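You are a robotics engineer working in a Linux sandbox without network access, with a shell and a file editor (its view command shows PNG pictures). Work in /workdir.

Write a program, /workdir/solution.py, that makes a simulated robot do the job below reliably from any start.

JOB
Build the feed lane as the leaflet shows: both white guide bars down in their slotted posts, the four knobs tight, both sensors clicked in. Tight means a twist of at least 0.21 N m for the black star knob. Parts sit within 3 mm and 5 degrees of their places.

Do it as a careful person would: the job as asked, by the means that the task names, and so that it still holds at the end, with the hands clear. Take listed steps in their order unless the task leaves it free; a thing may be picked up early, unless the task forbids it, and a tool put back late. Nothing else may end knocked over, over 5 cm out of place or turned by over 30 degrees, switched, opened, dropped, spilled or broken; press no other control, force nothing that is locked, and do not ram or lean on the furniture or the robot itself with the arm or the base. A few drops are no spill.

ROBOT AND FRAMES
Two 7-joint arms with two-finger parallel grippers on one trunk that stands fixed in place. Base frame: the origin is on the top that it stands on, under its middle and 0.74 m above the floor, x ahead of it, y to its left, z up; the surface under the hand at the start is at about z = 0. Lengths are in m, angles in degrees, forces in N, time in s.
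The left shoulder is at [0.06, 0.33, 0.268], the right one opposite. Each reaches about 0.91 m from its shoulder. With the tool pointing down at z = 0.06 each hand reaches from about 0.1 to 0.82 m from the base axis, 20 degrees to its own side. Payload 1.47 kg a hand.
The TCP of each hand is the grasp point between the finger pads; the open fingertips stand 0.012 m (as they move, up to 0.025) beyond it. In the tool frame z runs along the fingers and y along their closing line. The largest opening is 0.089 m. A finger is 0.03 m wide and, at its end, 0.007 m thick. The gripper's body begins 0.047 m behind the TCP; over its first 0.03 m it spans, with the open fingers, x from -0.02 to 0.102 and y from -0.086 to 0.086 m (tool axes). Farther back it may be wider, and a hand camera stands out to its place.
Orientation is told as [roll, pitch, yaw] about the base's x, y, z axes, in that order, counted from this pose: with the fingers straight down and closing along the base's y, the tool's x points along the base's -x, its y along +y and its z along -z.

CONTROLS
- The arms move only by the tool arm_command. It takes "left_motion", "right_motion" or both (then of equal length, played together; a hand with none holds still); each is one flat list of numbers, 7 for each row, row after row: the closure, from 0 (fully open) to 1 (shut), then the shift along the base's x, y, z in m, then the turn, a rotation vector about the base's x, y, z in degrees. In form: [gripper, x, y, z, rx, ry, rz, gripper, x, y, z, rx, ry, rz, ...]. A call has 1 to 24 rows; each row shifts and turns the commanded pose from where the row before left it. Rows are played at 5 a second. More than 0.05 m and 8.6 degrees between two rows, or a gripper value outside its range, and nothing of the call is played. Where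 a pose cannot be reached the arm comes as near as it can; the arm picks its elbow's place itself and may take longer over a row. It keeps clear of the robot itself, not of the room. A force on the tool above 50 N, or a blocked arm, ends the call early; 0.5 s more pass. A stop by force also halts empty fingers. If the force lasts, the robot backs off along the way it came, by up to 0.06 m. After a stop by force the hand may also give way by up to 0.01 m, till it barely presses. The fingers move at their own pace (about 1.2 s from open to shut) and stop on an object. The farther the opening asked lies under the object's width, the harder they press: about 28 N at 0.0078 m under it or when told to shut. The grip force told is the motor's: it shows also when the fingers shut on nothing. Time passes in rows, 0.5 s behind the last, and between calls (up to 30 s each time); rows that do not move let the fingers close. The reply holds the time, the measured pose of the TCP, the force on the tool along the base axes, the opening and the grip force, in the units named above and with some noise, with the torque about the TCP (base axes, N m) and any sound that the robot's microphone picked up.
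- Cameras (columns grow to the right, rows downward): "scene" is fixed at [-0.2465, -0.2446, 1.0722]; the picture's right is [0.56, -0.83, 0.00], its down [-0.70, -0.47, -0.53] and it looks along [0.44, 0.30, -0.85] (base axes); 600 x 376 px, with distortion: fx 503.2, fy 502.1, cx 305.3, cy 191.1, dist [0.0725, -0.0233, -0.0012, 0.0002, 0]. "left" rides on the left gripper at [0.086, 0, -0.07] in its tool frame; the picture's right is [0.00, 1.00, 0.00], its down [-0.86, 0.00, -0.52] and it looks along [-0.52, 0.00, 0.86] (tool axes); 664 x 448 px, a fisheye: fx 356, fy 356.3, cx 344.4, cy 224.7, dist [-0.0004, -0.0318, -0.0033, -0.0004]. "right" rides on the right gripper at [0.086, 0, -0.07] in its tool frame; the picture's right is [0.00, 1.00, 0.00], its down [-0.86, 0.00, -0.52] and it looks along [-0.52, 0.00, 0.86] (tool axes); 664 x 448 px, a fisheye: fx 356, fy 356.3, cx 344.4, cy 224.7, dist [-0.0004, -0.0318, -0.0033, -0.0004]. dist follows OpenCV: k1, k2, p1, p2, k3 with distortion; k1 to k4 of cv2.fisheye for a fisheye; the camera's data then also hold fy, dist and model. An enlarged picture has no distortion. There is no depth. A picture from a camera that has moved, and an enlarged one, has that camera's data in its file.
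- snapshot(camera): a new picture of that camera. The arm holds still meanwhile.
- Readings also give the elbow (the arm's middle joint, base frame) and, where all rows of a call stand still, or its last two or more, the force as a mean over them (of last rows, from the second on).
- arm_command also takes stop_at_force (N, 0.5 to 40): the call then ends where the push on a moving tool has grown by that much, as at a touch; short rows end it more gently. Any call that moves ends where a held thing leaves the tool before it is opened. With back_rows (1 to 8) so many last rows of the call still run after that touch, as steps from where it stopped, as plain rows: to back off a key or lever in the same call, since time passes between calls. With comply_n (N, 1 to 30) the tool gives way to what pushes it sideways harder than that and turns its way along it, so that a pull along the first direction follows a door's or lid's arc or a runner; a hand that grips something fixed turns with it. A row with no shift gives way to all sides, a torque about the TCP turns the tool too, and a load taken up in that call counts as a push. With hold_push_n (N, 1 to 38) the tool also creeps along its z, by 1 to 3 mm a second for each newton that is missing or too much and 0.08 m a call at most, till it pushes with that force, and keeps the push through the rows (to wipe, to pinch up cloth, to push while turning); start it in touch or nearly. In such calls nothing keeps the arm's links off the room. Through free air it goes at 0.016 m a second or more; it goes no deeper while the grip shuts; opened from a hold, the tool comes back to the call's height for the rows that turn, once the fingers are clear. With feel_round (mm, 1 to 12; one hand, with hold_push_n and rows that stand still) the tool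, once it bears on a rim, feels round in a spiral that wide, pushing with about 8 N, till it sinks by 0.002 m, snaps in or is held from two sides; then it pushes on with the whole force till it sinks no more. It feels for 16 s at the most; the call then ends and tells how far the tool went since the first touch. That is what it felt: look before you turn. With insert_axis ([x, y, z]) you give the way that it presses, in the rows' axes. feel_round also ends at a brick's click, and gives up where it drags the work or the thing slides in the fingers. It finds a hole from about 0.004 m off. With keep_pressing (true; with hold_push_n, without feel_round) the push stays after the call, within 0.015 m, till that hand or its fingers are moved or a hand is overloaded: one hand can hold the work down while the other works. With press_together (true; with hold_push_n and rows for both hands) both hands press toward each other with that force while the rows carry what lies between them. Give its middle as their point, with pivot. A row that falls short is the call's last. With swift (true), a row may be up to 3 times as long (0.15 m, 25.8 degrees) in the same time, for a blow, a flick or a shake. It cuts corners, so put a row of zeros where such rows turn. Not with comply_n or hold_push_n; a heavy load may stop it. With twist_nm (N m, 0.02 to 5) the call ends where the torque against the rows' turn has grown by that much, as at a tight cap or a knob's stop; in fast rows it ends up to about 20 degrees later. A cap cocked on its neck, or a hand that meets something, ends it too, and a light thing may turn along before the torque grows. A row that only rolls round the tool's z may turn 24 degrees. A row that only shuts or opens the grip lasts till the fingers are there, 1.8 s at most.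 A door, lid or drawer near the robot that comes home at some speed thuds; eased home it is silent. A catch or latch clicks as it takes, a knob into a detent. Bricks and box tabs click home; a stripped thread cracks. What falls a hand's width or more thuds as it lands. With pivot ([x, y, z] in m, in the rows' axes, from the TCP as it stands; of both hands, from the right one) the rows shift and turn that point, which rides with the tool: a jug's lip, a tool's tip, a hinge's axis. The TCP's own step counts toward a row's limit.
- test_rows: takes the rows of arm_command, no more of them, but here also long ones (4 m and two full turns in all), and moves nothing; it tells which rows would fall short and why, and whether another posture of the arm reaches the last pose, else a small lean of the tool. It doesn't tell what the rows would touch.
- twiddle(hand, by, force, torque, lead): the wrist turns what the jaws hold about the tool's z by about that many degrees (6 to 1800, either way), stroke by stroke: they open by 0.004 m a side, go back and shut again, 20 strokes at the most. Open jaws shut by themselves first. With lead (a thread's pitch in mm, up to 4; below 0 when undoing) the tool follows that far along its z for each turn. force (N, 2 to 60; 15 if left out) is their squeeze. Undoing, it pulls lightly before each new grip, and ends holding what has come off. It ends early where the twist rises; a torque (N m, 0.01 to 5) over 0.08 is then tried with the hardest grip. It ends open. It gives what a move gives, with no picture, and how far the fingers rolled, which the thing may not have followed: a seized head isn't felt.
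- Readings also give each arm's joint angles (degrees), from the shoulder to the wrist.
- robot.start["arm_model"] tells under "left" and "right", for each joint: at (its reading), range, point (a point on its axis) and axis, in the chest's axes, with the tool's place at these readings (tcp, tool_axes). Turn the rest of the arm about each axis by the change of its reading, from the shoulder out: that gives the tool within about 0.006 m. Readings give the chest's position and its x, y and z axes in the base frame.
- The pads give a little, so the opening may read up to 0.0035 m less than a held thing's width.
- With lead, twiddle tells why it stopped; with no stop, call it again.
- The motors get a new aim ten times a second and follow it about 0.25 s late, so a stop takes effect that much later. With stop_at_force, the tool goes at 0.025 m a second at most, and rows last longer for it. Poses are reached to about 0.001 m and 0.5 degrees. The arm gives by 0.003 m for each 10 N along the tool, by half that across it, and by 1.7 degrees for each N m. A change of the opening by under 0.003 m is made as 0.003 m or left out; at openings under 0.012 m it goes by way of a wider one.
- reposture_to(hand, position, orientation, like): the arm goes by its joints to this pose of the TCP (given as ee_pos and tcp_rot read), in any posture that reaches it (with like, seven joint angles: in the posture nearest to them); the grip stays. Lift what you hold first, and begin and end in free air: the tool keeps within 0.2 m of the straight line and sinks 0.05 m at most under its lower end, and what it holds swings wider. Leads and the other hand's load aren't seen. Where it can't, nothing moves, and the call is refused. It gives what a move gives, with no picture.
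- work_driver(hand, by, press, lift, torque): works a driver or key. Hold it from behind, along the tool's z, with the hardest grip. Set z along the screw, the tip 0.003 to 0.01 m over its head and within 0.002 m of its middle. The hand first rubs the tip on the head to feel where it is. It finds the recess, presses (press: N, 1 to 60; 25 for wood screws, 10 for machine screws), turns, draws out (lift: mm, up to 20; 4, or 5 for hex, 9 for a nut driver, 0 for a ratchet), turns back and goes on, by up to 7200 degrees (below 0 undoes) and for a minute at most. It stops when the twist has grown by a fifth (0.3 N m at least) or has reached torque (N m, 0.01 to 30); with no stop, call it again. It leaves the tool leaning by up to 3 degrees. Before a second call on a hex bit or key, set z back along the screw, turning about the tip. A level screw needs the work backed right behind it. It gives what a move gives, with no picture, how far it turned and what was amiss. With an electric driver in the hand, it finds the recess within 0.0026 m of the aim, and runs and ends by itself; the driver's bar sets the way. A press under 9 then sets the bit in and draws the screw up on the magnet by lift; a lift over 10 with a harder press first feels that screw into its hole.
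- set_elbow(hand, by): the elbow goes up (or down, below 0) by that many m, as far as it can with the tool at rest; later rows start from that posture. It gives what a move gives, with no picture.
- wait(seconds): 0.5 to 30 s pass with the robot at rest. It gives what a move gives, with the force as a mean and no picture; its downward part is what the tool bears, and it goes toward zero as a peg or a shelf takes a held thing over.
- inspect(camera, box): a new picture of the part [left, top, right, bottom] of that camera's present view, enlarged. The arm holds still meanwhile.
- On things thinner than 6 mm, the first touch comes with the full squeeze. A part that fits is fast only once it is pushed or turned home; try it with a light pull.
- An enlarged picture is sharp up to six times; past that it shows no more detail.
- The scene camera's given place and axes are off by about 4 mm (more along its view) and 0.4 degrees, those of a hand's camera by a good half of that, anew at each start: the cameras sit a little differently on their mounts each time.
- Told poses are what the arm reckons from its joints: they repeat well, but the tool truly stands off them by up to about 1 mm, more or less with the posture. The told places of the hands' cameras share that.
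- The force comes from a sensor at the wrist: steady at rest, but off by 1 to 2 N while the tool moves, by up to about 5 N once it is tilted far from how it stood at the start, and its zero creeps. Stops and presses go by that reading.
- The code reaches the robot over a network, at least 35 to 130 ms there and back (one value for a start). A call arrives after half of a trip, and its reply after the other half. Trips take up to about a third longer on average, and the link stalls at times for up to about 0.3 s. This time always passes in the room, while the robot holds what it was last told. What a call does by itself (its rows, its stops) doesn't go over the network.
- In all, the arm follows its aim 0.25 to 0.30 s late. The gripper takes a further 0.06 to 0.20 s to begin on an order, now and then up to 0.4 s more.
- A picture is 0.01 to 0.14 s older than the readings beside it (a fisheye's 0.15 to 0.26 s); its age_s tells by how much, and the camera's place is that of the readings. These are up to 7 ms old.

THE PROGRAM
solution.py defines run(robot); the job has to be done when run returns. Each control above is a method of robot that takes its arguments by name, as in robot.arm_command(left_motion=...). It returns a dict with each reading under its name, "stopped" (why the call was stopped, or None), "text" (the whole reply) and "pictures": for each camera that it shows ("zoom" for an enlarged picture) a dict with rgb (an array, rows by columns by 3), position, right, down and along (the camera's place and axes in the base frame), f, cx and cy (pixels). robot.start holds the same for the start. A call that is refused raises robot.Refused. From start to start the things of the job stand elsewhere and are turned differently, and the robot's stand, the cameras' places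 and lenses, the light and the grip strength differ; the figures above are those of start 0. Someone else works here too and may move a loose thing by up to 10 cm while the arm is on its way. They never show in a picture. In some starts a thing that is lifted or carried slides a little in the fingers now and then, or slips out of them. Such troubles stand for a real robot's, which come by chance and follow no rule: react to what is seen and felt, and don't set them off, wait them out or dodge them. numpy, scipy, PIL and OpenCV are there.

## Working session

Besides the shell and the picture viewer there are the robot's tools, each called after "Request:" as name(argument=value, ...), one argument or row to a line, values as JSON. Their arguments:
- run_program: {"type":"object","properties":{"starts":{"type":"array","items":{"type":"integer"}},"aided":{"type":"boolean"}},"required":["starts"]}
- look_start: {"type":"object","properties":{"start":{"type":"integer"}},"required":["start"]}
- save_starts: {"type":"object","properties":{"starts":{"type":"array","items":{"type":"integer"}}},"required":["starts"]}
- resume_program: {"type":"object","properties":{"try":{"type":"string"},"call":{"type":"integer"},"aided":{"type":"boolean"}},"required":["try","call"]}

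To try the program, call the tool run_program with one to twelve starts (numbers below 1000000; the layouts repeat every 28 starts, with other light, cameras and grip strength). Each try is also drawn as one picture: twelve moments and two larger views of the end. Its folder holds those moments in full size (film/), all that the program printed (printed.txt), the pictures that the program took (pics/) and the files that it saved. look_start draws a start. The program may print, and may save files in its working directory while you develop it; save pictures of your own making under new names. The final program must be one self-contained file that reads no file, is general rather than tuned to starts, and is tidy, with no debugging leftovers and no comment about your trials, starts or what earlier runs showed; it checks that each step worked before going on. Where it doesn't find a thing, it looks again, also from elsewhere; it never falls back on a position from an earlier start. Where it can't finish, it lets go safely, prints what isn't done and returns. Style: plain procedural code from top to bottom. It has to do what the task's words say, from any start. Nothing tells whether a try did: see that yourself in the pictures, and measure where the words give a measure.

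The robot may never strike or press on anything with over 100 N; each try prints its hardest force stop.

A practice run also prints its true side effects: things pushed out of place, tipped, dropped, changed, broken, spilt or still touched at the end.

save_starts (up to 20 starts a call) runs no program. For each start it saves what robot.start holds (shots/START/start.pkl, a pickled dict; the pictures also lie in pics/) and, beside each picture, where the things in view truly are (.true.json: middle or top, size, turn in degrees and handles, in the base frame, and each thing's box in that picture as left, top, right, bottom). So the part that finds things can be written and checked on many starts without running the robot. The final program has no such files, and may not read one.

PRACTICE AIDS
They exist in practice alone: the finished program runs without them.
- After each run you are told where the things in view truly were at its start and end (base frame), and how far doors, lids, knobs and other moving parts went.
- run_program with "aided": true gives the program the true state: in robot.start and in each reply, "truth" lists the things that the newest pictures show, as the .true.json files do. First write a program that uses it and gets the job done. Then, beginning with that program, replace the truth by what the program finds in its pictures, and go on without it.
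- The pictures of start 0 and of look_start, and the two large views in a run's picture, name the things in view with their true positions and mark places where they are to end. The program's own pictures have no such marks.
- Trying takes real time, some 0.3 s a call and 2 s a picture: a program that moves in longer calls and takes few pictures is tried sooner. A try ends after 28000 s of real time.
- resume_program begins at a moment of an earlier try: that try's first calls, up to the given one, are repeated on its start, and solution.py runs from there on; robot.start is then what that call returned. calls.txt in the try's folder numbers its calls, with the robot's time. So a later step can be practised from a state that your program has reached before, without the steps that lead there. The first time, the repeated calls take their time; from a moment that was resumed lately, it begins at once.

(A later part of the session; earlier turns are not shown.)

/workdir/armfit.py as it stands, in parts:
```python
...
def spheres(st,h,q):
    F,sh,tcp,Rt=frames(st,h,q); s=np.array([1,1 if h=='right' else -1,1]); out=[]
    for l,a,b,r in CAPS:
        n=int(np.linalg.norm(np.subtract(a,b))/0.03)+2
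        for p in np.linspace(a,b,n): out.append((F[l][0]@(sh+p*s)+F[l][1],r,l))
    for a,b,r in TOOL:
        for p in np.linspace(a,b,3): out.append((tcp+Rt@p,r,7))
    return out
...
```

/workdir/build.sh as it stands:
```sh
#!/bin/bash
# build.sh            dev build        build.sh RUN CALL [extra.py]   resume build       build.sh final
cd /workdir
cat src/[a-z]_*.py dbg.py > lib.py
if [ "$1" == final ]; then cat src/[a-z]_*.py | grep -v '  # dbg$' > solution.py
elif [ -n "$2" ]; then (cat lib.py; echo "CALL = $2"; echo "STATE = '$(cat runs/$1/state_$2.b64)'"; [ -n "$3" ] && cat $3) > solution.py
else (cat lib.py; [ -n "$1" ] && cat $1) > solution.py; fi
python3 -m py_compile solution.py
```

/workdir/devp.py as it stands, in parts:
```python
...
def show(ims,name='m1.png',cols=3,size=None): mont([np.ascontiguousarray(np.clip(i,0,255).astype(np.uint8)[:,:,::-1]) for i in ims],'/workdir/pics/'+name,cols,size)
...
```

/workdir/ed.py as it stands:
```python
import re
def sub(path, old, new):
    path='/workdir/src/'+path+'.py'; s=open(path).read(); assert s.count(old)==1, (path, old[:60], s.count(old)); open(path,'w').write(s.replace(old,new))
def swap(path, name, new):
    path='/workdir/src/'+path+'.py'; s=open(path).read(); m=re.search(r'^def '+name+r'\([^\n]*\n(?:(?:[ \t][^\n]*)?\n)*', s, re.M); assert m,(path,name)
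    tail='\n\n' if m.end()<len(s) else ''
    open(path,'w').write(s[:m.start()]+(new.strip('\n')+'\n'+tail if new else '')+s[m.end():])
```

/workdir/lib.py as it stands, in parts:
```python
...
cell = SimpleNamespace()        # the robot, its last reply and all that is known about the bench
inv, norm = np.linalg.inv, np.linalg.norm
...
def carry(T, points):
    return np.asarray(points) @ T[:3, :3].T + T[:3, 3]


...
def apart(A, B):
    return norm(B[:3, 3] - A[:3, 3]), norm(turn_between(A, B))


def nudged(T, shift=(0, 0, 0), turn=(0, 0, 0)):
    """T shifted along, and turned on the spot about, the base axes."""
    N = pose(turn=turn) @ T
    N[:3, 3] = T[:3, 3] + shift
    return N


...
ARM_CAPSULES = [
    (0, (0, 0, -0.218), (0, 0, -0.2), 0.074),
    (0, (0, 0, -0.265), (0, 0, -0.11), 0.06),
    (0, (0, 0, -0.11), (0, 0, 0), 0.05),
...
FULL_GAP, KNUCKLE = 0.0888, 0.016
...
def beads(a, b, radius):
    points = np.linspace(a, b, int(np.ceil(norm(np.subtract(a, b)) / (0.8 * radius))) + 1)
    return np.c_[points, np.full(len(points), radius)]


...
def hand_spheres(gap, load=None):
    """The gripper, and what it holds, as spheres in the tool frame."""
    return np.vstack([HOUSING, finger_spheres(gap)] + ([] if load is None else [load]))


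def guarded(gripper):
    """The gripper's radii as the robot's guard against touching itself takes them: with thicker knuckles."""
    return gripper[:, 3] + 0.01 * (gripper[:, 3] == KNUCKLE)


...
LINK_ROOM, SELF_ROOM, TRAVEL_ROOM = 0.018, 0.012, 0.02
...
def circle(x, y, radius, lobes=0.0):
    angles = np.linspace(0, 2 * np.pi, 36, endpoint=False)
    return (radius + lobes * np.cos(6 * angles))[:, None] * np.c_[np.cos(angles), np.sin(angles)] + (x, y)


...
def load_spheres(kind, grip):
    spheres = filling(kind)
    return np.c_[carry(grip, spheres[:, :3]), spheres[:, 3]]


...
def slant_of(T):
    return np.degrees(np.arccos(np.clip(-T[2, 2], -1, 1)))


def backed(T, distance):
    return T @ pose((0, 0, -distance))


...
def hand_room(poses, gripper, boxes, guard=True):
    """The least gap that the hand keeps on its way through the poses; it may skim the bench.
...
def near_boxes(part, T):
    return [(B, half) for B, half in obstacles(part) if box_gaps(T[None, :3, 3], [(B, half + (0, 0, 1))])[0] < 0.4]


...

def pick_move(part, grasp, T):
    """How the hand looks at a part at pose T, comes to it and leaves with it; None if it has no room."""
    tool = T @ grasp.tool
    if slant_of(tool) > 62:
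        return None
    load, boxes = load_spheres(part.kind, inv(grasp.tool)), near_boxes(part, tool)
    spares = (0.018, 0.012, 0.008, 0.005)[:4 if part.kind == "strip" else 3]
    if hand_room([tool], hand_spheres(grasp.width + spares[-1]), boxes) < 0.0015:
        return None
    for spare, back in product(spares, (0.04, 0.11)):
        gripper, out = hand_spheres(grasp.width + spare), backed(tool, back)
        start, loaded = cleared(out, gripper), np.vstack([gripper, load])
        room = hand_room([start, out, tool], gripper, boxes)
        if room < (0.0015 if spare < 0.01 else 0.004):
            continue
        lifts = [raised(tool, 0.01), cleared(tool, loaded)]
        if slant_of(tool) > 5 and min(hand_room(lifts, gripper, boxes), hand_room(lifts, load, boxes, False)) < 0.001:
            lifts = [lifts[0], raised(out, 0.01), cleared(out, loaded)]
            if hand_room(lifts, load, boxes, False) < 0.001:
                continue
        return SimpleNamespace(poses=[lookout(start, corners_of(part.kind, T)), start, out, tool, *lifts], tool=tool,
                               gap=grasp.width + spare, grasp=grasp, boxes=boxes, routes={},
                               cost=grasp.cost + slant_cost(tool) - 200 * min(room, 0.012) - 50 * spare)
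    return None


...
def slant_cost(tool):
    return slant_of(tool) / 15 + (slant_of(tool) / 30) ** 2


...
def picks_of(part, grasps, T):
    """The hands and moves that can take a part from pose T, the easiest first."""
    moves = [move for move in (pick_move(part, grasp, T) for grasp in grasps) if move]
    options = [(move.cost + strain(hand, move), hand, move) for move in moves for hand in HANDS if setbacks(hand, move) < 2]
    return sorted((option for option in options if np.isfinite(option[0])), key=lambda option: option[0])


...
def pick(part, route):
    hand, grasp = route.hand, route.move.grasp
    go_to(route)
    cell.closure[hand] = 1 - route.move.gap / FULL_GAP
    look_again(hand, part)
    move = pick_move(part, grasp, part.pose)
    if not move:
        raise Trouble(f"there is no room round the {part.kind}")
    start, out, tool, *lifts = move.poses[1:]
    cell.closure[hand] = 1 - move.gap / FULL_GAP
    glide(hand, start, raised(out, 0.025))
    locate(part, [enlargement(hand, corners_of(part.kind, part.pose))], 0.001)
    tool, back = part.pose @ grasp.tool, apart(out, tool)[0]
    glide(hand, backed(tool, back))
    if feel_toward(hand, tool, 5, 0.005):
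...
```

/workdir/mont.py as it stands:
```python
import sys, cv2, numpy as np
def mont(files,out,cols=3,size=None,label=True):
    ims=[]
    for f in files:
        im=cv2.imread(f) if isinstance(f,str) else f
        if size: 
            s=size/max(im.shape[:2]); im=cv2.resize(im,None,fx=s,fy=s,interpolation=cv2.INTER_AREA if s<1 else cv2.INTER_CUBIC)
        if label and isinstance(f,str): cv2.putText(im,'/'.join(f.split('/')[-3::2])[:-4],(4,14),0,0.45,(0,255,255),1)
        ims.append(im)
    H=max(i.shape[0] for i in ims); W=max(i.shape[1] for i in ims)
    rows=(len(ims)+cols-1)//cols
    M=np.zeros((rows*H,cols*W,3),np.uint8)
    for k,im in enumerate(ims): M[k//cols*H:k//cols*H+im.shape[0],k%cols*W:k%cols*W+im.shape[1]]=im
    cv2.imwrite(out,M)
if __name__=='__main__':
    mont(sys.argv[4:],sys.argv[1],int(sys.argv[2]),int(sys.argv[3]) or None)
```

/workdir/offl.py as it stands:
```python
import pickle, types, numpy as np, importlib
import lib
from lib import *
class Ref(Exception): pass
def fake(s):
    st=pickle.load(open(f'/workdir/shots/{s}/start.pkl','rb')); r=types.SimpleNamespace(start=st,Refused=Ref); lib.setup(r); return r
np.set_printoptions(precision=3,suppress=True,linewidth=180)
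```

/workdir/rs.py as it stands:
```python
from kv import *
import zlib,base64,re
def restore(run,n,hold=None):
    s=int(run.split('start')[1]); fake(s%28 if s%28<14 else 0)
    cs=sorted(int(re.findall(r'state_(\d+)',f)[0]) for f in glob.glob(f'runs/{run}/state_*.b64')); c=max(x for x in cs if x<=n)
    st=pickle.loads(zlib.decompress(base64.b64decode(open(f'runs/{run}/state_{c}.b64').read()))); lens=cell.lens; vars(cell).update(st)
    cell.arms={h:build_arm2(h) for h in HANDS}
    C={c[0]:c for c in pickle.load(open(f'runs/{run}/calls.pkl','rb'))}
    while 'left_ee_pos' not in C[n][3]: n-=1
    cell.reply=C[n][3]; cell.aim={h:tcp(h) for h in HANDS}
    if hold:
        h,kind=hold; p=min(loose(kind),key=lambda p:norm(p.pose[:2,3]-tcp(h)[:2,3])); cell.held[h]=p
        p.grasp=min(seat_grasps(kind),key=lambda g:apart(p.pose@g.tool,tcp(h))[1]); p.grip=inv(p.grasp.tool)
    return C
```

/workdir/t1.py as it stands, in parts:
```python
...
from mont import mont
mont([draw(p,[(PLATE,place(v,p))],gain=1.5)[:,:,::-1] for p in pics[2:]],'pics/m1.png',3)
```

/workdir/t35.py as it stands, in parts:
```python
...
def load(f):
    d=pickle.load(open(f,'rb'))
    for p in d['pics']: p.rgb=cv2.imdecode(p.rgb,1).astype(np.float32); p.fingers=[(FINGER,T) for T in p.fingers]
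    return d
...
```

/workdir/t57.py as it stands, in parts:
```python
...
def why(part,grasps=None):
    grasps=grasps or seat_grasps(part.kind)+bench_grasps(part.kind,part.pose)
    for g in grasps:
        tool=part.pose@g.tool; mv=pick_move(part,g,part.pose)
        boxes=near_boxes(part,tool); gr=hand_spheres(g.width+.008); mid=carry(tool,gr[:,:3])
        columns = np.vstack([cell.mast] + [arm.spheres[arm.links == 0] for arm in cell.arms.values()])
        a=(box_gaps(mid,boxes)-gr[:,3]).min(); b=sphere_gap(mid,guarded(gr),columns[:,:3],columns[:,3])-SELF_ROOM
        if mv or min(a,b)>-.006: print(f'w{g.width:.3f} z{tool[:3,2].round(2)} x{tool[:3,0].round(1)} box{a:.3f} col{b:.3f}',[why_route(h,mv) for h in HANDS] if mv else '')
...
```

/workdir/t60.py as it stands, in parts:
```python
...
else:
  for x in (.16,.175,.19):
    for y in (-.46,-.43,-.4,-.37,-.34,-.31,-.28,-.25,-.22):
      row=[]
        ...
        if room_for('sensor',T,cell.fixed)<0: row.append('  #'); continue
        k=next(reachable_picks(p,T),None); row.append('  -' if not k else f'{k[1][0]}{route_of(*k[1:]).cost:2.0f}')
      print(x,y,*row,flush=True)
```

Request:
run_program(
  starts=[4,9],
)

```text
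start 4: the program ran to its end; ended at 102 s after 734 calls; force stops 0; side effects: none; picture: runs/027_start4/film.png
truly, at the start (base frame, m): green slide strip middle [0.41, -0.189, 0.008], turned -90.0 degrees; white guide bar middle [0.438, 0.009, 0.05], turned -2.0 degrees; blue bridge middle [0.141, -0.014, 0.006], turned -25.0 degrees; green slide strip middle [0.452, -0.18, 0.008], turned -89.0 degrees; white guide bar middle [0.252, -0.48, 0.05], turned 2.0 degrees; blue bridge middle [0.373, -0.614, 0.006], turned -43.0 degrees; slotted post middle [0.137, 0.217, 0.052], turned -90.0 degrees; slotted post middle [0.511, 0.215, 0.052], turned -36.0 degrees; slotted post middle [0.082, -0.559, 0.052], turned -174.0 degrees; slotted post middle [0.245, -0.624, 0.052], turned -140.0 degrees; red stop block middle [0.537, 0.151, 0.028], turned 111.0 degrees; orange sensor middle [0.564, -0.687, 0.013], turned -27.0 degrees; orange sensor middle [0.56, -0.544, 0.013], turned -47.0 degrees; black star knob middle [0.376, 0.071, 0.012], turned 115.0 degrees; black star knob middle [0.379, 0.202, 0.012], turned -121.0 degrees; black star knob middle [0.223, -0.706, 0.012], turned 2.0 degrees
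truly, at the end (base frame, m): green slide strip middle [0.41, -0.189, 0.008], turned -90.0 degrees; white guide bar middle [0.438, 0.009, 0.05], turned -2.0 degrees; blue bridge middle [0.141, -0.014, 0.006], turned -25.0 degrees; green slide strip middle [0.452, -0.18, 0.008], turned -89.0 degrees; white guide bar middle [0.252, -0.48, 0.05], turned 2.0 degrees; blue bridge middle [0.373, -0.614, 0.006], turned -43.0 degrees; slotted post middle [0.137, 0.217, 0.052], turned -90.0 degrees; slotted post middle [0.511, 0.215, 0.052], turned -36.0 degrees; slotted post middle [0.082, -0.559, 0.052], turned -174.0 degrees; slotted post middle [0.245, -0.624, 0.052], turned -140.0 degrees; red stop block middle [0.537, 0.151, 0.028], turned 111.0 degrees; orange sensor middle [0.564, -0.687, 0.013], turned -27.0 degrees; orange sensor middle [0.56, -0.544, 0.013], turned -47.0 degrees; black star knob middle [0.376, 0.071, 0.012], turned 115.0 degrees; black star knob middle [0.379, 0.202, 0.012], turned -121.0 degrees; black star knob middle [0.223, -0.706, 0.012], turned 2.0 degrees
1 said; 734 calls;  ['734:720']

start 9: the program ran to its end; ended at 5 s after 3 calls; force stops 1, the hardest at 50 N; side effects: none; picture: runs/027_start9/film.png
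truly, at the start (base frame, m): green slide strip middle [0.408, 0.031, 0.008], turned -84.0 degrees; white guide bar middle [0.375, 0.293, 0.05], turned 0.0 degrees; blue bridge middle [0.107, 0.462, 0.006], turned -110.0 degrees; green slide strip middle [0.463, 0.052, 0.008], turned -88.0 degrees; white guide bar middle [0.437, -0.218, 0.05], turned -1.0 degrees; blue bridge middle [0.283, -0.421, 0.006], turned -152.0 degrees; slotted post middle [0.516, 0.537, 0.052], turned 2.0 degrees; slotted post middle [0.282, 0.511, 0.052], turned 2.0 degrees; slotted post middle [0.391, -0.306, 0.052], turned -32.0 degrees; slotted post middle [0.516, -0.36, 0.052], turned -41.0 degrees; red stop block middle [0.161, 0.283, 0.028], turned 160.0 degrees; orange sensor middle [0.05, -0.232, 0.013], turned 166.0 degrees; orange sensor middle [0.281, -0.3, 0.013], turned -130.0 degrees; black star knob middle [0.441, 0.43, 0.012], turned -150.0 degrees; black star knob middle [0.252, 0.351, 0.012], turned 164.0 degrees; black star knob middle [0.052, -0.158, 0.012], turned 123.0 degrees
truly, at the end (base frame, m): green slide strip middle [0.408, 0.031, 0.008], turned -84.0 degrees; white guide bar middle [0.375, 0.293, 0.05], turned 0.0 degrees; blue bridge middle [0.107, 0.462, 0.006], turned -110.0 degrees; green slide strip middle [0.463, 0.052, 0.008], turned -88.0 degrees; white guide bar middle [0.437, -0.218, 0.05], turned -1.0 degrees; blue bridge middle [0.283, -0.421, 0.006], turned -152.0 degrees; slotted post middle [0.516, 0.537, 0.052], turned 2.0 degrees; slotted post middle [0.282, 0.511, 0.052], turned 2.0 degrees; slotted post middle [0.391, -0.306, 0.052], turned -32.0 degrees; slotted post middle [0.516, -0.36, 0.052], turned -41.0 degrees; red stop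 block middle [0.161, 0.283, 0.028], turned 160.0 degrees; orange sensor middle [0.05, -0.232, 0.013], turned 166.0 degrees; orange sensor middle [0.281, -0.3, 0.013], turned -130.0 degrees; black star knob middle [0.441, 0.43, 0.012], turned -150.0 degrees; black star knob middle [0.252, 0.351, 0.012], turned 164.0 degrees; black star knob middle [0.052, -0.158, 0.012], turned 123.0 degrees
1 said; 3 calls;  ['Traceback (most recent call last):\n  File "solution.py", line 502, in go_by_joints\n    reposture(hand, posture)\n    ~~~~~~~~~^^^^^^^^^^^^^^^\n  File "solution.py", line 491, in reposture\n    raise Trouble(stopped)\n<run_path>.Trouble: stopped (right hand): the force on the tool passed its limit at 50 N (the readings are from after the stop); the commanded pose is now the measured one\n']
```

```bash
cd /workdir; cat > t61.py <<'E'
from devp import *
import re, collections
fake(4)
D=pickle.load(open('runs/027_start4/guard.pkl','rb')); B=[]; cnt=collections.Counter()
col=cell.arms['right'].spheres[cell.arms['right'].links==0]; axis=cell.arms['right'].points[0]*(1,1,0)
for h,gap,A,u,az,text,q,qo in D:
    m=re.search(r'\(row (\d+): ([^;)]*)',text); k,why=(int(m.group(1)),m.group(2)[:50]) if m else (25,'ok')
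    cnt[h,why,'early' if k<3 else '']+=1
    if k>=3 and (k==25 or 'meet' in why): B.append((nudged(A,-.0025*(min(k,24.5)-2.5)*u),gap,k<25,h,az))
pickle.dump(B,open('guardB.pkl','wb'))
if __name__=='__main__':
  print(cnt); print(D[0][5])
  res=[]
  for T,gap,on,h,az in B:
    g=hand_spheres(gap); mid=carry(T,g[:,:3]); d=norm(mid[:,None]-col[:,:3],axis=2)-guarded(g)[:,None]-col[:,3]; i,j=np.unravel_index(d.argmin(),d.shape)
    res.append((d.min()*1000,i,j,on,h=='left',az))
  res=np.array(res); print(len(res),np.percentile(res[:,0],[0,5,25,50,75,95,100]))
  g=hand_spheres(.03)
  for i in np.unique(res[:,1]).astype(int):
    r=res[res[:,1]==i]; print(i,g[i].round(3),len(r),np.percentile(r[:,0],[0,25,50,75,100]).round())
  for j in np.unique(res[:,2]).astype(int):
    r=res[res[:,2]==j]; print(j,col[j].round(3),len(r),np.percentile(r[:,0],[0,25,50,75,100]).round())
E
./build.sh; OMP_NUM_THREADS=1 python3 t61.py
```

```text
Counter({('left', "the arm would meet the robot's body", ''): 440, ('right', "the arm would meet the robot's body", ''): 270, ('left', 'the arm would meet the other arm', ''): 8, ('left', 'ok', ''): 2})
left hand would fall short: row 19, 20, 21, 22, 23, 24 (row 19: the arm would meet the robot's body; short by 0.004 m and 0.0 degrees; no clear posture reaches the last pose from here)
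720 [-19.34  -11.907  -5.301  -0.936   3.85    8.717  13.472]
3 [ 0.    -0.033 -0.067  0.023] 3 [-1.  1.  2.  4.  6.]
6 [ 0.     0.033 -0.067  0.023] 3 [2. 2. 2. 6. 9.]
7 [-0.038  0.    -0.105  0.025] 6 [-1.  2.  5.  7. 13.]
9 [ 0.089  0.    -0.077  0.021] 123 [-11.  -2.   1.   4.   9.]
10 [-0.012 -0.018  0.021  0.004] 69 [-14.  -2.   3.   6.  13.]
11 [-0.012  0.018  0.021  0.004] 61 [-10.  -2.   4.   8.  11.]
12 [-0.004 -0.018  0.021  0.004] 4 [-1.  0.  1.  2.  7.]
13 [-0.004  0.018  0.021  0.004] 1 [10. 10. 10. 10. 10.]
14 [ 0.004 -0.018  0.021  0.004] 1 [3. 3. 3. 3. 3.]
15 [0.004 0.018 0.021 0.004] 3 [1. 5. 9. 9. 9.]
16 [ 0.012 -0.018  0.021  0.004] 51 [-11.  -3.   3.   8.  11.]
17 [0.012 0.018 0.021 0.004] 47 [-11.  -3.   2.   7.  11.]
18 [-0.009 -0.022  0.013  0.007] 27 [-14.  -5.  -2.   4.   9.]
19 [-0.009  0.022  0.013  0.007] 23 [-11.  -4.  -0.   3.   6.]
20 [ 0.    -0.022  0.013  0.007] 1 [-6. -6. -6. -6. -6.]
21 [0.    0.022 0.013 0.007] 1 [3. 3. 3. 3. 3.]
22 [ 0.009 -0.022  0.013  0.007] 13 [-10.  -5.   1.   2.   9.]
23 [0.009 0.022 0.013 0.007] 17 [-9. -5.  1.  6.  9.]
24 [-0.009 -0.022  0.005  0.007] 1 [-3. -3. -3. -3. -3.]
25 [-0.009  0.022  0.005  0.007] 2 [-9. -8. -7. -6. -4.]
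38 [ 0.    -0.039 -0.038  0.016] 135 [-19. -10.  -5.  -1.  11.]
39 [ 0.     0.039 -0.038  0.016] 126 [-19.  -9.  -5.  -1.   6.]
40 [ 0.    -0.039 -0.059  0.016] 1 [-4. -4. -4. -4. -4.]
41 [ 0.     0.039 -0.059  0.016] 1 [-3. -3. -3. -3. -3.]
0 [ 0.06  -0.33   0.05   0.074] 203 [-15.  -4.  -0.   5.  11.]
1 [ 0.06  -0.33   0.068  0.074] 416 [-19.  -7.  -2.   3.  11.]
5 [ 0.06  -0.33   0.119  0.06 ] 63 [-8. -2.  1.  5. 13.]
6 [ 0.06  -0.33   0.158  0.06 ] 37 [-7. -1.  2.  5. 13.]
8 [ 0.06  -0.33   0.195  0.05 ] 1 [6. 6. 6. 6. 6.]
```

```bash
cd /workdir; cat > t62.py <<'E'
from devp import *
import matplotlib; matplotlib.use('Agg'); import matplotlib.pyplot as plt
fake(4); B=[b for b in pickle.load(open('guardB.pkl','rb')) if b[2]]
axis=cell.arms['right'].points[0]*(1,1,0); col=cell.arms['right'].spheres[cell.arms['right'].links==0]
fig,ax=plt.subplots(2,3,figsize=(16,10)); P={0:[],1:[],2:[]}
for T,gap,on,h,az in B:
    g=hand_spheres(gap); mid=carry(T,g[:,:3]); d=norm(mid[:,None]-col[:,:3],axis=2)-guarded(g)[:,None]-col[:,3]; i,j=np.unravel_index(d.argmin(),d.shape)
    k=0 if i==9 else 2 if i>=38 or i<9 else 1
    p=mid[i]-axis; P[k].append((*p,g[i,3],gap))
for k,n in enumerate(('camera','tip','knuckle')):
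    p=np.array(P[k]); r=norm(p[:,:2],axis=1)-p[:,3]; a=np.degrees(np.arctan2(p[:,1],p[:,0]))
    plt.colorbar(ax[0,k].scatter(r,p[:,2],c=a,s=14,cmap='jet')); ax[0,k].set_title(n); plt.colorbar(ax[1,k].scatter(a,r,c=p[:,2],s=14,cmap='jet'))
plt.tight_layout(); plt.savefig('pics/m1.png',dpi=80)
E
OMP_NUM_THREADS=1 python3 t62.py
```

```text
Traceback (most recent call last):
  File "/workdir/t62.py", line 2, in <module>
    import matplotlib; matplotlib.use('Agg'); import matplotlib.pyplot as plt
    ^^^^^^^^^^^^^^^^^
ModuleNotFoundError: No module named 'matplotlib'
```

View /workdir/pics/m1.png

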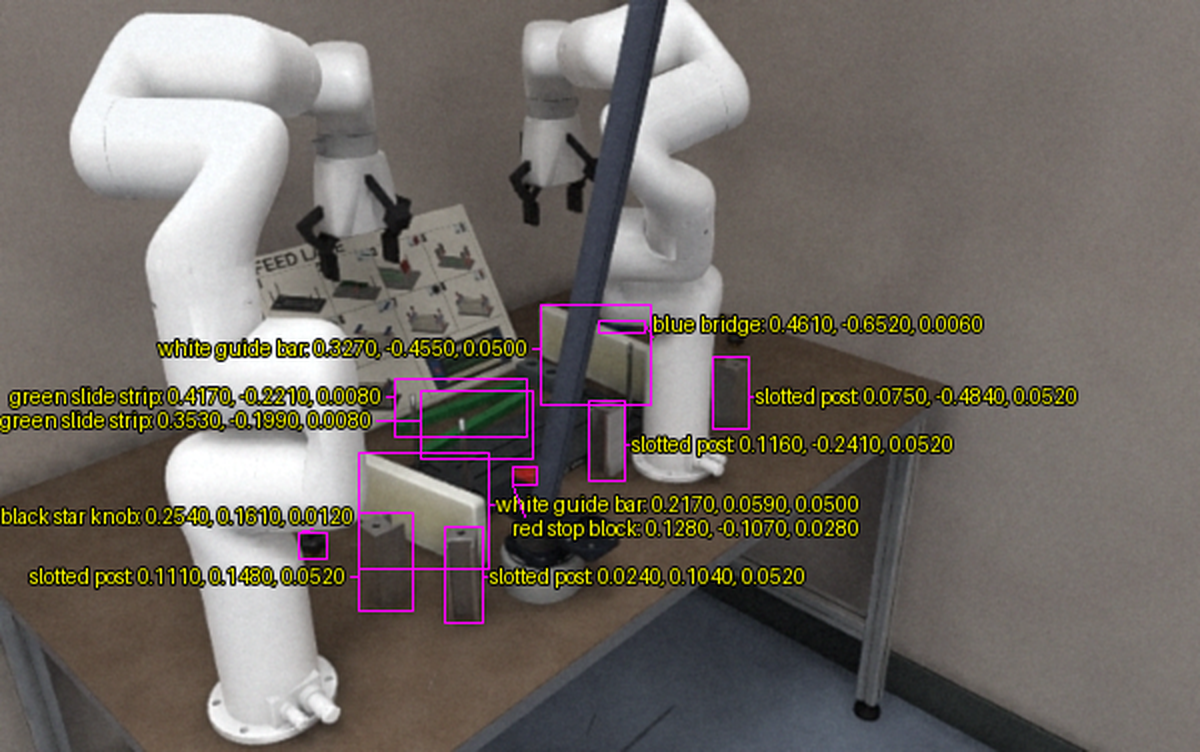

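```bash
cd /workdir; cat > t62.py <<'E'
from devp import *
def scatter(x,y,c,title):
    im=np.full((420,520,3),255,np.uint8); n=lambda v:(v-v.min())/(np.ptp(v)+1e-9)
    cols=cv2.applyColorMap((n(c)*255).astype(np.uint8)[:,None],cv2.COLORMAP_JET)[:,0,::-1]
    for a,b,k in zip(n(x),n(y),cols): cv2.circle(im,(int(20+a*480),int(400-b*360)),3,tuple(int(v) for v in k),-1)
    cv2.putText(im,f'{title} x[{x.min():.3f},{x.max():.3f}] y[{y.min():.3f},{y.max():.3f}] c[{c.min():.2f},{c.max():.2f}]',(3,15),0,.42,(0,0,0),1); return im
if __name__=='__main__':
  fake(4); B=[b for b in pickle.load(open('guardB.pkl','rb')) if b[2]]
  axis=cell.arms['right'].points[0]*(1,1,0); col=cell.arms['right'].spheres[cell.arms['right'].links==0]
  P={0:[],1:[],2:[]}; ims=[[],[]]
  for T,gap,on,h,az in B:
    g=hand_spheres(gap); mid=carry(T,g[:,:3]); d=norm(mid[:,None]-col[:,:3],axis=2)-guarded(g)[:,None]-col[:,3]; i,j=np.unravel_index(d.argmin(),d.shape)
    k=0 if i==9 else 2 if i>=38 or i<9 else 1
    p=mid[i]-axis; P[k].append((*p,g[i,3],gap))
  for k,n in enumerate(('camera','tip','knuckle')):
    p=np.array(P[k]); r=norm(p[:,:2],axis=1)-p[:,3]; a=np.degrees(np.arctan2(p[:,1],p[:,0]))
    ims[0].append(scatter(r,p[:,2],a,n)); ims[1].append(scatter(a,r,p[:,2],n))
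  show(ims[0]+ims[1],'m1.png',3)
E
OMP_NUM_THREADS=1 python3 t62.py
```

```text
(no output)
```

View /workdir/pics/m1.png

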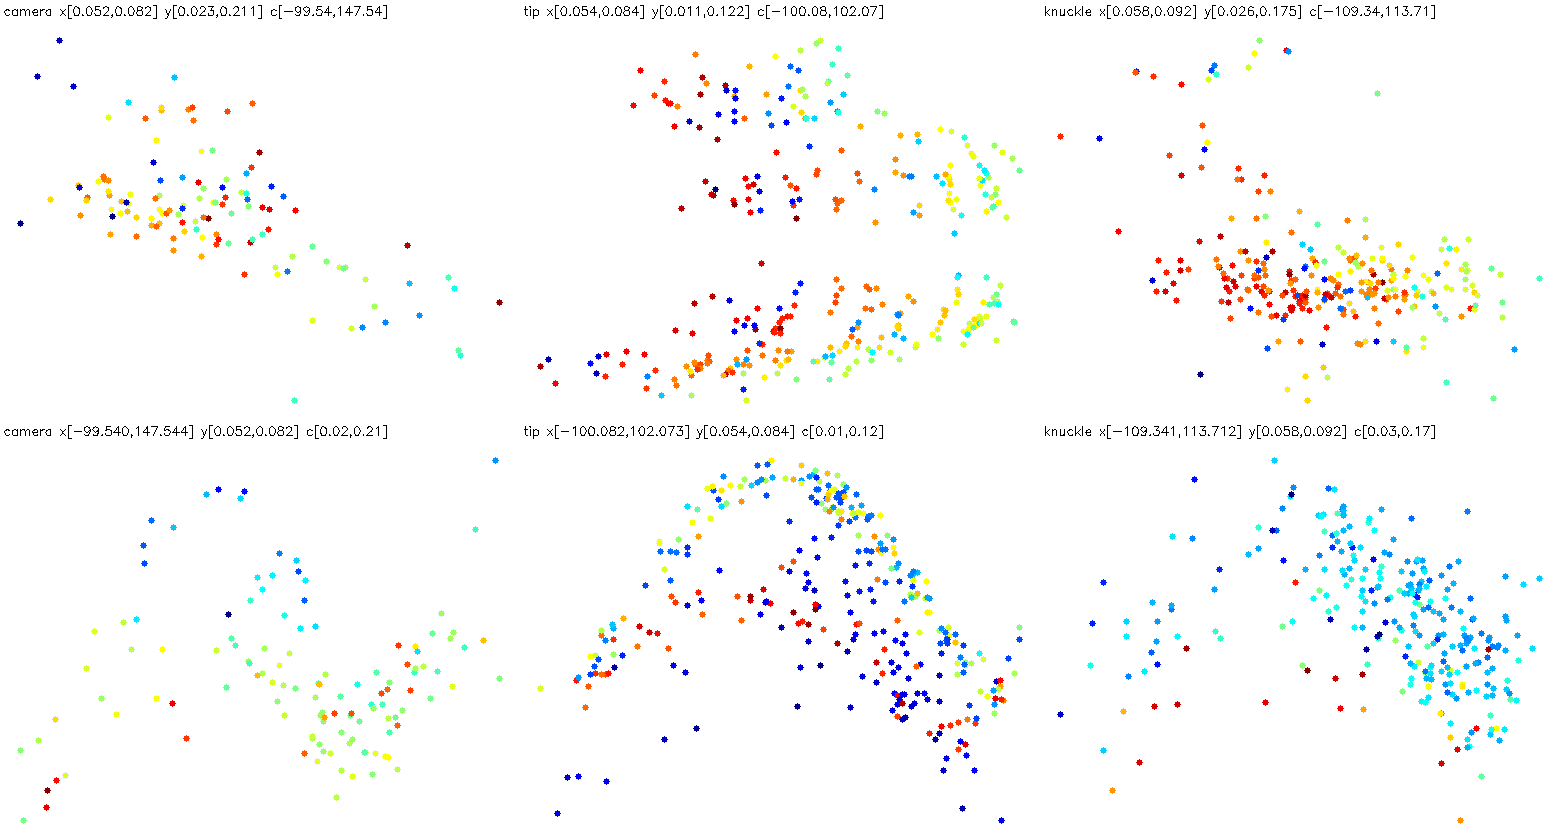

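```bash
cd /workdir; cat > t63.py <<'E'
from t62 import *
fake(4); B=[b for b in pickle.load(open('guardB.pkl','rb')) if b[2]]
axis=cell.arms['right'].points[0]*(1,1,0)
Ts=np.array([b[0] for b in B]); gaps=np.array([b[1] for b in B]); G=np.array([hand_spheres(g) for g in gaps])
M=np.einsum('nij,nkj->nki',Ts[:,:3,:3],G[:,:,:3])+Ts[:,None,:3,3]-axis
group=np.r_[0,1,1,2,2,2,2,3,4,5,[6]*8,[7]*6,[7]*6,[8]*4,[9]*4,[10]*2,[11]*2]
def seg(M,a,b):
    t=np.clip((M-a)@(b-a)/((b-a)@(b-a)+1e-12),0,1); return norm(M-a-t[...,None]*(b-a),axis=-1)
def model(p,K,full=False):
    c=p[12:].reshape(K,7); d=np.stack([seg(M,k[:3],k[3:6])-k[6] for k in c],-1)-(G[:,:,3]+p[:12][group])[...,None]
    return d if full else d.min(axis=(1,2))
rng=np.random.default_rng(0)
for K in (2,3,4):
    best=None
    for it in range(5):
        c0=np.array([(0,0,.0,0,0,.26,.058),(.015,0,.04,.015,0,.08,.066),(-.02,0,.03,-.02,0,.06,.06),(0,0,.13,0,0,.16,.06)][:K])+rng.normal(size=(K,7))*.006
        p0=np.r_[np.zeros(12),c0.ravel()]
        r=least_squares(lambda p:np.r_[model(p,K)/.0015,p[:12]/np.where(np.arange(12)==6,.0001,.01),(p-p0)[12:]/.05],p0,loss='soft_l1',x_scale=.005,max_nfev=40)
        if best is None or r.cost<best.cost: best=r
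    print(K,round(best.cost),np.percentile(model(best.x,K)*1000,[0,1,5,25,50,75,95,99,100]).round(1)); print((best.x[:12]*1000).round(1)); print((best.x[12:].reshape(K,7)*1000).round(1))
    d=model(best.x,K,True); w=d.reshape(len(d),-1).argmin(1); print(np.bincount(group[w//K],minlength=12),np.bincount(w%K))
E
OMP_NUM_THREADS=1 python3 t63.py
```

```text
2 580 [-10.   -6.1  -4.2  -1.6  -0.    1.8   4.2   6.9   8.9]
[ 0.   0.   1.6  0.8 -0.  -4.2  0.  -0.5 -3.  -1.5  1.6  7.8]
[[-42.8   8.8   5.1  23.6   0.5 260.4  60.5]
 [ 18.2   0.2  58.5   6.2  -1.5  96.6  66.6]]
[  0   0  40  11   0 126 227 143   0   9 107  55] [102 616]
3 569 [-9.7 -6.2 -4.2 -1.6 -0.   1.7  4.2  7.   8.8]
[ 0.   0.   1.7  0.3  0.  -4.1  0.  -0.4 -2.  -1.5  1.4  7.6]
[[-35.3   0.1   9.1  15.3   4.6 250.6  62.4]
 [ 18.2   0.3  58.8   6.4  -1.6  96.4  66.6]
 [-29.    8.   45.3 -25.2   7.9  79.7  60.6]]
[  0   0  40  10   0 126 222 149   0   8 112  51] [ 66 616  36]
4 505 [-7.8 -5.9 -3.9 -1.5  0.   1.4  3.8  5.6  8.2]
[ 0.   0.   1.9  1.   0.  -4.4  0.  -0.8 -2.2 -2.7  0.5  7.1]
[[-27.4   1.8  10.1   1.9   4.5 249.2  61.9]
 [-23.    0.1  77.4  16.6   0.   60.7  68.5]
 [-21.4   3.9  48.5 -28.8   0.1  62.6  64.7]
 [ 10.8  -3.  108.6   5.4   0.8 171.2  61.1]]
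[  0   0  40  10   0 128 224 140  10   0 127  39] [ 54 535   5 124]
```

```bash
cd /workdir; cat > t64.py <<'E'
from t62 import *
from scipy.optimize import minimize
fake(4); B=[b for b in pickle.load(open('guardB.pkl','rb')) if b[2]]
axis=cell.arms['right'].points[0]
Ts=np.array([b[0] for b in B]); gaps=np.array([b[1] for b in B]); G=np.array([hand_spheres(g) for g in gaps]); az=np.array([b[4] for b in B])
M=np.einsum('nij,nkj->nki',Ts[:,:3,:3],G[:,:,:3])+Ts[:,None,:3,3]-axis
def model(p,kn):
    col=np.vstack([beads((p[0],0,p[1]),(p[2],0,p[3]),p[4]),beads((0,0,-.265),(0,0,-.11),p[5]),beads((0,0,-.11),(0,0,0),p[6])])
    return (norm(M[:,:,None]-col[:,:3],axis=-1)-col[:,3]-(G[:,:,3]+kn*(G[:,:,3]==KNUCKLE))[...,None]).min(axis=(1,2))-SELF_ROOM
for kn in (.01,.006,.003):
    def loss(x): d=model(x/1000,kn)*1000; return np.mean(np.where(d>0,30*d,-d))
    r=minimize(loss,[17,-210,12,-190,60,54,51],method='Nelder-Mead',options=dict(maxfev=700,initial_simplex=np.array([17,-210,12,-190,60,54,51])+np.vstack([np.zeros(7),np.eye(7)*4])))
    d=model(r.x/1000,kn)*1000; print(kn,r.x.round(1),np.percentile(d,[0,5,25,50,75,95,99,100]).round(1),(d>0).mean(),np.median(d[abs(az)<25]))
d=model(np.array([0,-.218,0,-.2,.074,.06,.05]),.01)*1000; print(np.percentile(d,[0,5,25,50,75,95,99,100]).round(1),np.median(d[abs(az)<25]))
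E
OMP_NUM_THREADS=1 python3 t64.py
```

```text
0.01 [  19.4 -215.    16.7 -186.6   55.2   58.2   49.3] [-18.5 -14.1  -9.5  -5.8  -2.8  -0.3   0.8  12.1] 0.03064066852367688 -4.835401939763364
0.006 [  19.2 -211.4   15.4 -192.5   56.8   59.2   53.5] [-19.4 -12.5  -8.2  -5.   -2.9  -0.5   1.2  11.1] 0.027855153203342618 -4.35540770790736
0.003 [  16.1 -206.5    8.8 -189.4   60.4   59.8   51.9] [-20.  -12.3  -8.1  -5.3  -3.1  -0.4   1.6  10.5] 0.033426183844011144 -3.8939647558561967
[-31.3 -23.9 -17.2 -12.9  -8.1  -3.3  -1.1   1.5] -6.31126283548282
```

```bash
cd /workdir; grep -n "spheres" src/e_see.py src/f_find.py; python3 - <<'E'
from ed import *
sub('b_arm','''    (0, (0, 0, -0.218), (0, 0, -0.2), 0.074),
    (0, (0, 0, -0.265), (0, 0, -0.11), 0.06),''','''    (0, (0.019, 0, -0.215), (0.017, 0, -0.187), 0.055),
    (0, (0, 0, -0.265), (0, 0, -0.11), 0.058),''')
E
grep -n "SimpleNamespace(tool" src/*.py; grep -n "grasp\.tool\|grasp\.width" src/*.py | cut -c1-170
```

```text
src/e_see.py:18:        fisheye=data.get("dist"), spheres=np.vstack([cell.mast] + [present_spheres(h, False)[0] for h in HANDS]),
src/e_see.py:66:def behind_spheres(points, eye, spheres):
src/e_see.py:67:    spheres = spheres[norm(spheres[:, :3] - eye, axis=1) > spheres[:, 3] + 0.014]
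src/e_see.py:68:    rays, toward = points - eye, spheres[:, :3] - eye
src/e_see.py:70:    return ((toward ** 2).sum(axis=1) - 2 * along * (unit(rays) @ toward.T) + along ** 2 < spheres[:, 3] ** 2).any(axis=1)
src/e_see.py:91:    keep[keep] = ~(behind_spheres(placed, eye, picture.spheres) |
src/f_find.py:26:    for *middle, radius in picture.spheres:
src/f_find.py:164:            middles, radii, owner = body_spheres(hand, route.way[:1], HOUSING)
src/f_find.py:165:            body = np.vstack([np.c_[middles[0], radii][owner < 7], other_spheres(hand, movable=True)])
src/f_find.py:166:            if not behind_spheres(point + 0.03 * BOX_CORNERS[:4], lens_at(hand, T).pose[:3, 3], body).any():
src/h_plan.py:49:            found.append(SimpleNamespace(tool=flat(yaw=turn) @ tilted_tool(tips, tilt, width), width=width, cost=cost))
src/h_plan.py:75:                    found.append(SimpleNamespace(tool=tool, width=width, cost=100 * (abs(aside) + level - height) + 20 * width))
src/i_work.py:135:        part.grasp = SimpleNamespace(tool=inv(part.grip), width=part.grasp.width)
src/h_plan.py:127:    tool = T @ grasp.tool
src/h_plan.py:130:    load, boxes = load_spheres(part.kind, inv(grasp.tool)), near_boxes(part, tool)
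src/h_plan.py:132:    if hand_room([tool], hand_spheres(grasp.width + spares[-1]), boxes) < 0.0015:
src/h_plan.py:135:        gripper, out = hand_spheres(grasp.width + spare), backed(tool, back)
src/h_plan.py:146:                               gap=grasp.width + spare, grasp=grasp, boxes=boxes, routes={},
src/h_plan.py:153:    tool = T @ grasp.tool
src/h_plan.py:156:    gripper, boxes = hand_spheres(grasp.width + 0.008), near_boxes(part, tool)
src/h_plan.py:157:    start = cleared(tool, np.vstack([gripper, load_spheres(part.kind, inv(grasp.tool))]))
src/h_plan.py:160:    return None if room < 0.001 else SimpleNamespace(poses=poses, tool=tool, gap=grasp.width + 0.008, goal=T, boxes=boxes,
src/h_plan.py:259:        sort = hand, T[2, 2] < 0.9 and move.grasp.tool[2, 2] < -0.4
src/h_plan.py:316:            suited = sorted(picks, key=lambda option: option[0] + slant_cost(rest @ option[2].grasp.tool))
src/i_work.py:20:    return bool(cell.held[hand]) and finger_gap(hand) < cell.held[hand].grasp.width - 0.006
src/i_work.py:67:    tool, back = part.pose @ grasp.tool, apart(out, tool)[0]
src/i_work.py:73:    set_gap(hand, grasp.width - 0.01)
src/i_work.py:76:    if not -0.004 < finger_gap(hand) - grasp.width < 0.003:
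src/i_work.py:79:    if part.kind == "strip" and abs(finger_gap(hand) - grasp.width) > 0.001:        # it is 2 mm wider than high
src/i_work.py:84:    part.grip, part.grasp, cell.held[hand] = pose(offset * (1, 0, 1)) @ inv(grasp.tool), grasp, part
src/i_work.py:132:        if apart(inv(part.grip), part.grasp.tool)[1] < 10:
src/i_work.py:135:        part.grasp = SimpleNamespace(tool=inv(part.grip), width=part.grasp.width)
src/i_work.py:144:    set_gap(hand, part.grasp.width + 0.008)
```

```bash
cd /workdir; python3 - <<'E'
from ed import *
sub('h_plan','''def pick_move(part, grasp, T):
    """How the hand looks at a part at pose T, comes to it and leaves with it; None if it has no room."""
    tool = T @ grasp.tool
    if slant_of(tool) > 62:
        return None
    load, boxes = load_spheres(part.kind, inv(grasp.tool)), near_boxes(part, tool)
    spares = (0.018, 0.012, 0.008, 0.005)[:4 if part.kind == "strip" else 3]
    if hand_room([tool], hand_spheres(grasp.width + spares[-1]), boxes) < 0.0015:
        return None
    for spare, back in product(spares, (0.04, 0.11)):
        gripper, out = hand_spheres(grasp.width + spare), backed(tool, back)''','''def pick_move(part, grasp, T, skew):
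    """How the hand looks at a part at pose T, comes to it and leaves with it; None if it has no room.
    With a skew, the closing fingers turn the part by that many degrees."""
    tool, span = nudged(T, turn=(0, 0, skew)) @ grasp.tool, grasp.width + 0.0007 * abs(skew)
    if slant_of(tool) > (32 if skew else 62):
        return None
    load, boxes = load_spheres(part.kind, inv(grasp.tool)), near_boxes(part, tool)
    spares = (0.018, 0.012, 0.008, 0.005)[:4 if part.kind == "strip" else 3]
    if hand_room([tool], hand_spheres(span + spares[-1]), boxes) < 0.0015:
        return None
    for spare, back in product(spares, (0.04, 0.11)):
        gripper, out = hand_spheres(span + spare), backed(tool, back)''')
sub('h_plan','''                               gap=grasp.width + spare, grasp=grasp, boxes=boxes, routes={},
                               cost=grasp.cost + slant_cost(tool) - 200 * min(room, 0.012) - 50 * spare)''','''                               gap=span + spare, grasp=grasp, skew=skew, boxes=boxes, routes={},
                               cost=grasp.cost + abs(skew) / 5 + slant_cost(tool) - 200 * min(room, 0.012) - 50 * spare)''')
sub('h_plan','''    moves = [move for move in (pick_move(part, grasp, T) for grasp in grasps) if move]
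''','''    skews = (0, 15, -15, 30, -30, 45, -45) if part.kind == "sensor" and T[2, 2] < 0.9 else (0,)
    moves = filter(None, (pick_move(part, grasp, T, skew) for grasp, skew in product(grasps, skews) if not skew or grasp.width < 0.03))
''')
sub('i_work','''    move = pick_move(part, grasp, part.pose)
''','''    move = pick_move(part, grasp, part.pose, route.move.skew)
''')
sub('i_work','''    tool, back = part.pose @ grasp.tool, apart(out, tool)[0]
''','''    part.pose = nudged(part.pose, turn=(0, 0, move.skew))
    tool, back = part.pose @ grasp.tool, apart(out, tool)[0]
''')
E
sed -i 's/mv=pick_move(part,g,part.pose)/mv=pick_move(part,g,part.pose,0)/' t57.py
sed -i "s/f'{k\[1\]\[0\]}{route_of(\*k\[1:\]).cost:2.0f}'/f'{k[1][0]}{route_of(*k[1:]).cost:2.0f}\/{k[2].skew}'/; s/for x in (.16,.175,.19)/for x in map(float,sys.argv[2:])/; s/for y in (-.46,-.43,-.4,-.37,-.34,-.31,-.28,-.25,-.22)/for y in (-.37,-.34,-.317,-.28,-.25)/" t60.py
./build.sh; export OMP_NUM_THREADS=1; (timeout 560 python3 t60.py map .15 .16 > o1.txt 2>&1 &) ; time timeout 560 python3 t60.py map .172 .185 > o2.txt 2>&1; sleep 20; cat o1.txt o2.txt
```

```text
[ 0.172 -0.317  0.013] [0.653 0.758 0.   ]
0.15 -0.37 r 9/-15 r 6/0 r 5/0 r 8/45 r 8/0 r 7/0
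0.15 -0.34   -   -   -   -   -   -
0.15 -0.317   -   -   -   -   -   -
0.15 -0.28 l 7/15 l 6/0 r 3/0 r 7/0 l 6/0 r 8/0
0.15 -0.25 r 6/0 l 2/0 l 2/0 l 5/0 l 2/0 l 2/0
0.16 -0.37 r17/0 r 8/0 r 4/0 r17/0 r 7/0 r 5/0
0.16 -0.34   -   -   -   -   -   -
0.16 -0.317   -   - r 6/0   -   -   -
0.16 -0.28 l 6/15 l 5/0 l 4/0 l 6/0 r17/0 l 6/45
0.16 -0.25 l 6/0 l 1/0 l 1/0 l 6/0 l 2/0 l 2/0
[ 0.172 -0.317  0.013] [0.653 0.758 0.   ]
0.172 -0.37 r17/0 r 5/0 r 4/0 r 7/0 r 6/0 r 3/0
0.172 -0.34   -   -   -   -   -   -
0.172 -0.317   -   -   -   -   -   -
0.172 -0.28   - l 4/0 l 7/0 r 2/0   -   -
0.172 -0.25 l 6/0 l 7/0 l 1/0 l 5/0 l 4/0 r12/15
0.185 -0.37 r10/0 r15/-15 r 5/45 r 3/0 r 3/0 r14/30
0.185 -0.34   #   #   #   -   #   #
0.185 -0.317   #   #   #   -   #   #
0.185 -0.28   #   #   # l 8/0   #   #
0.185 -0.25   #   #   # l 5/0   #   #
real	0m13.027s
user	0m11.902s
sys	0m0.958s
```

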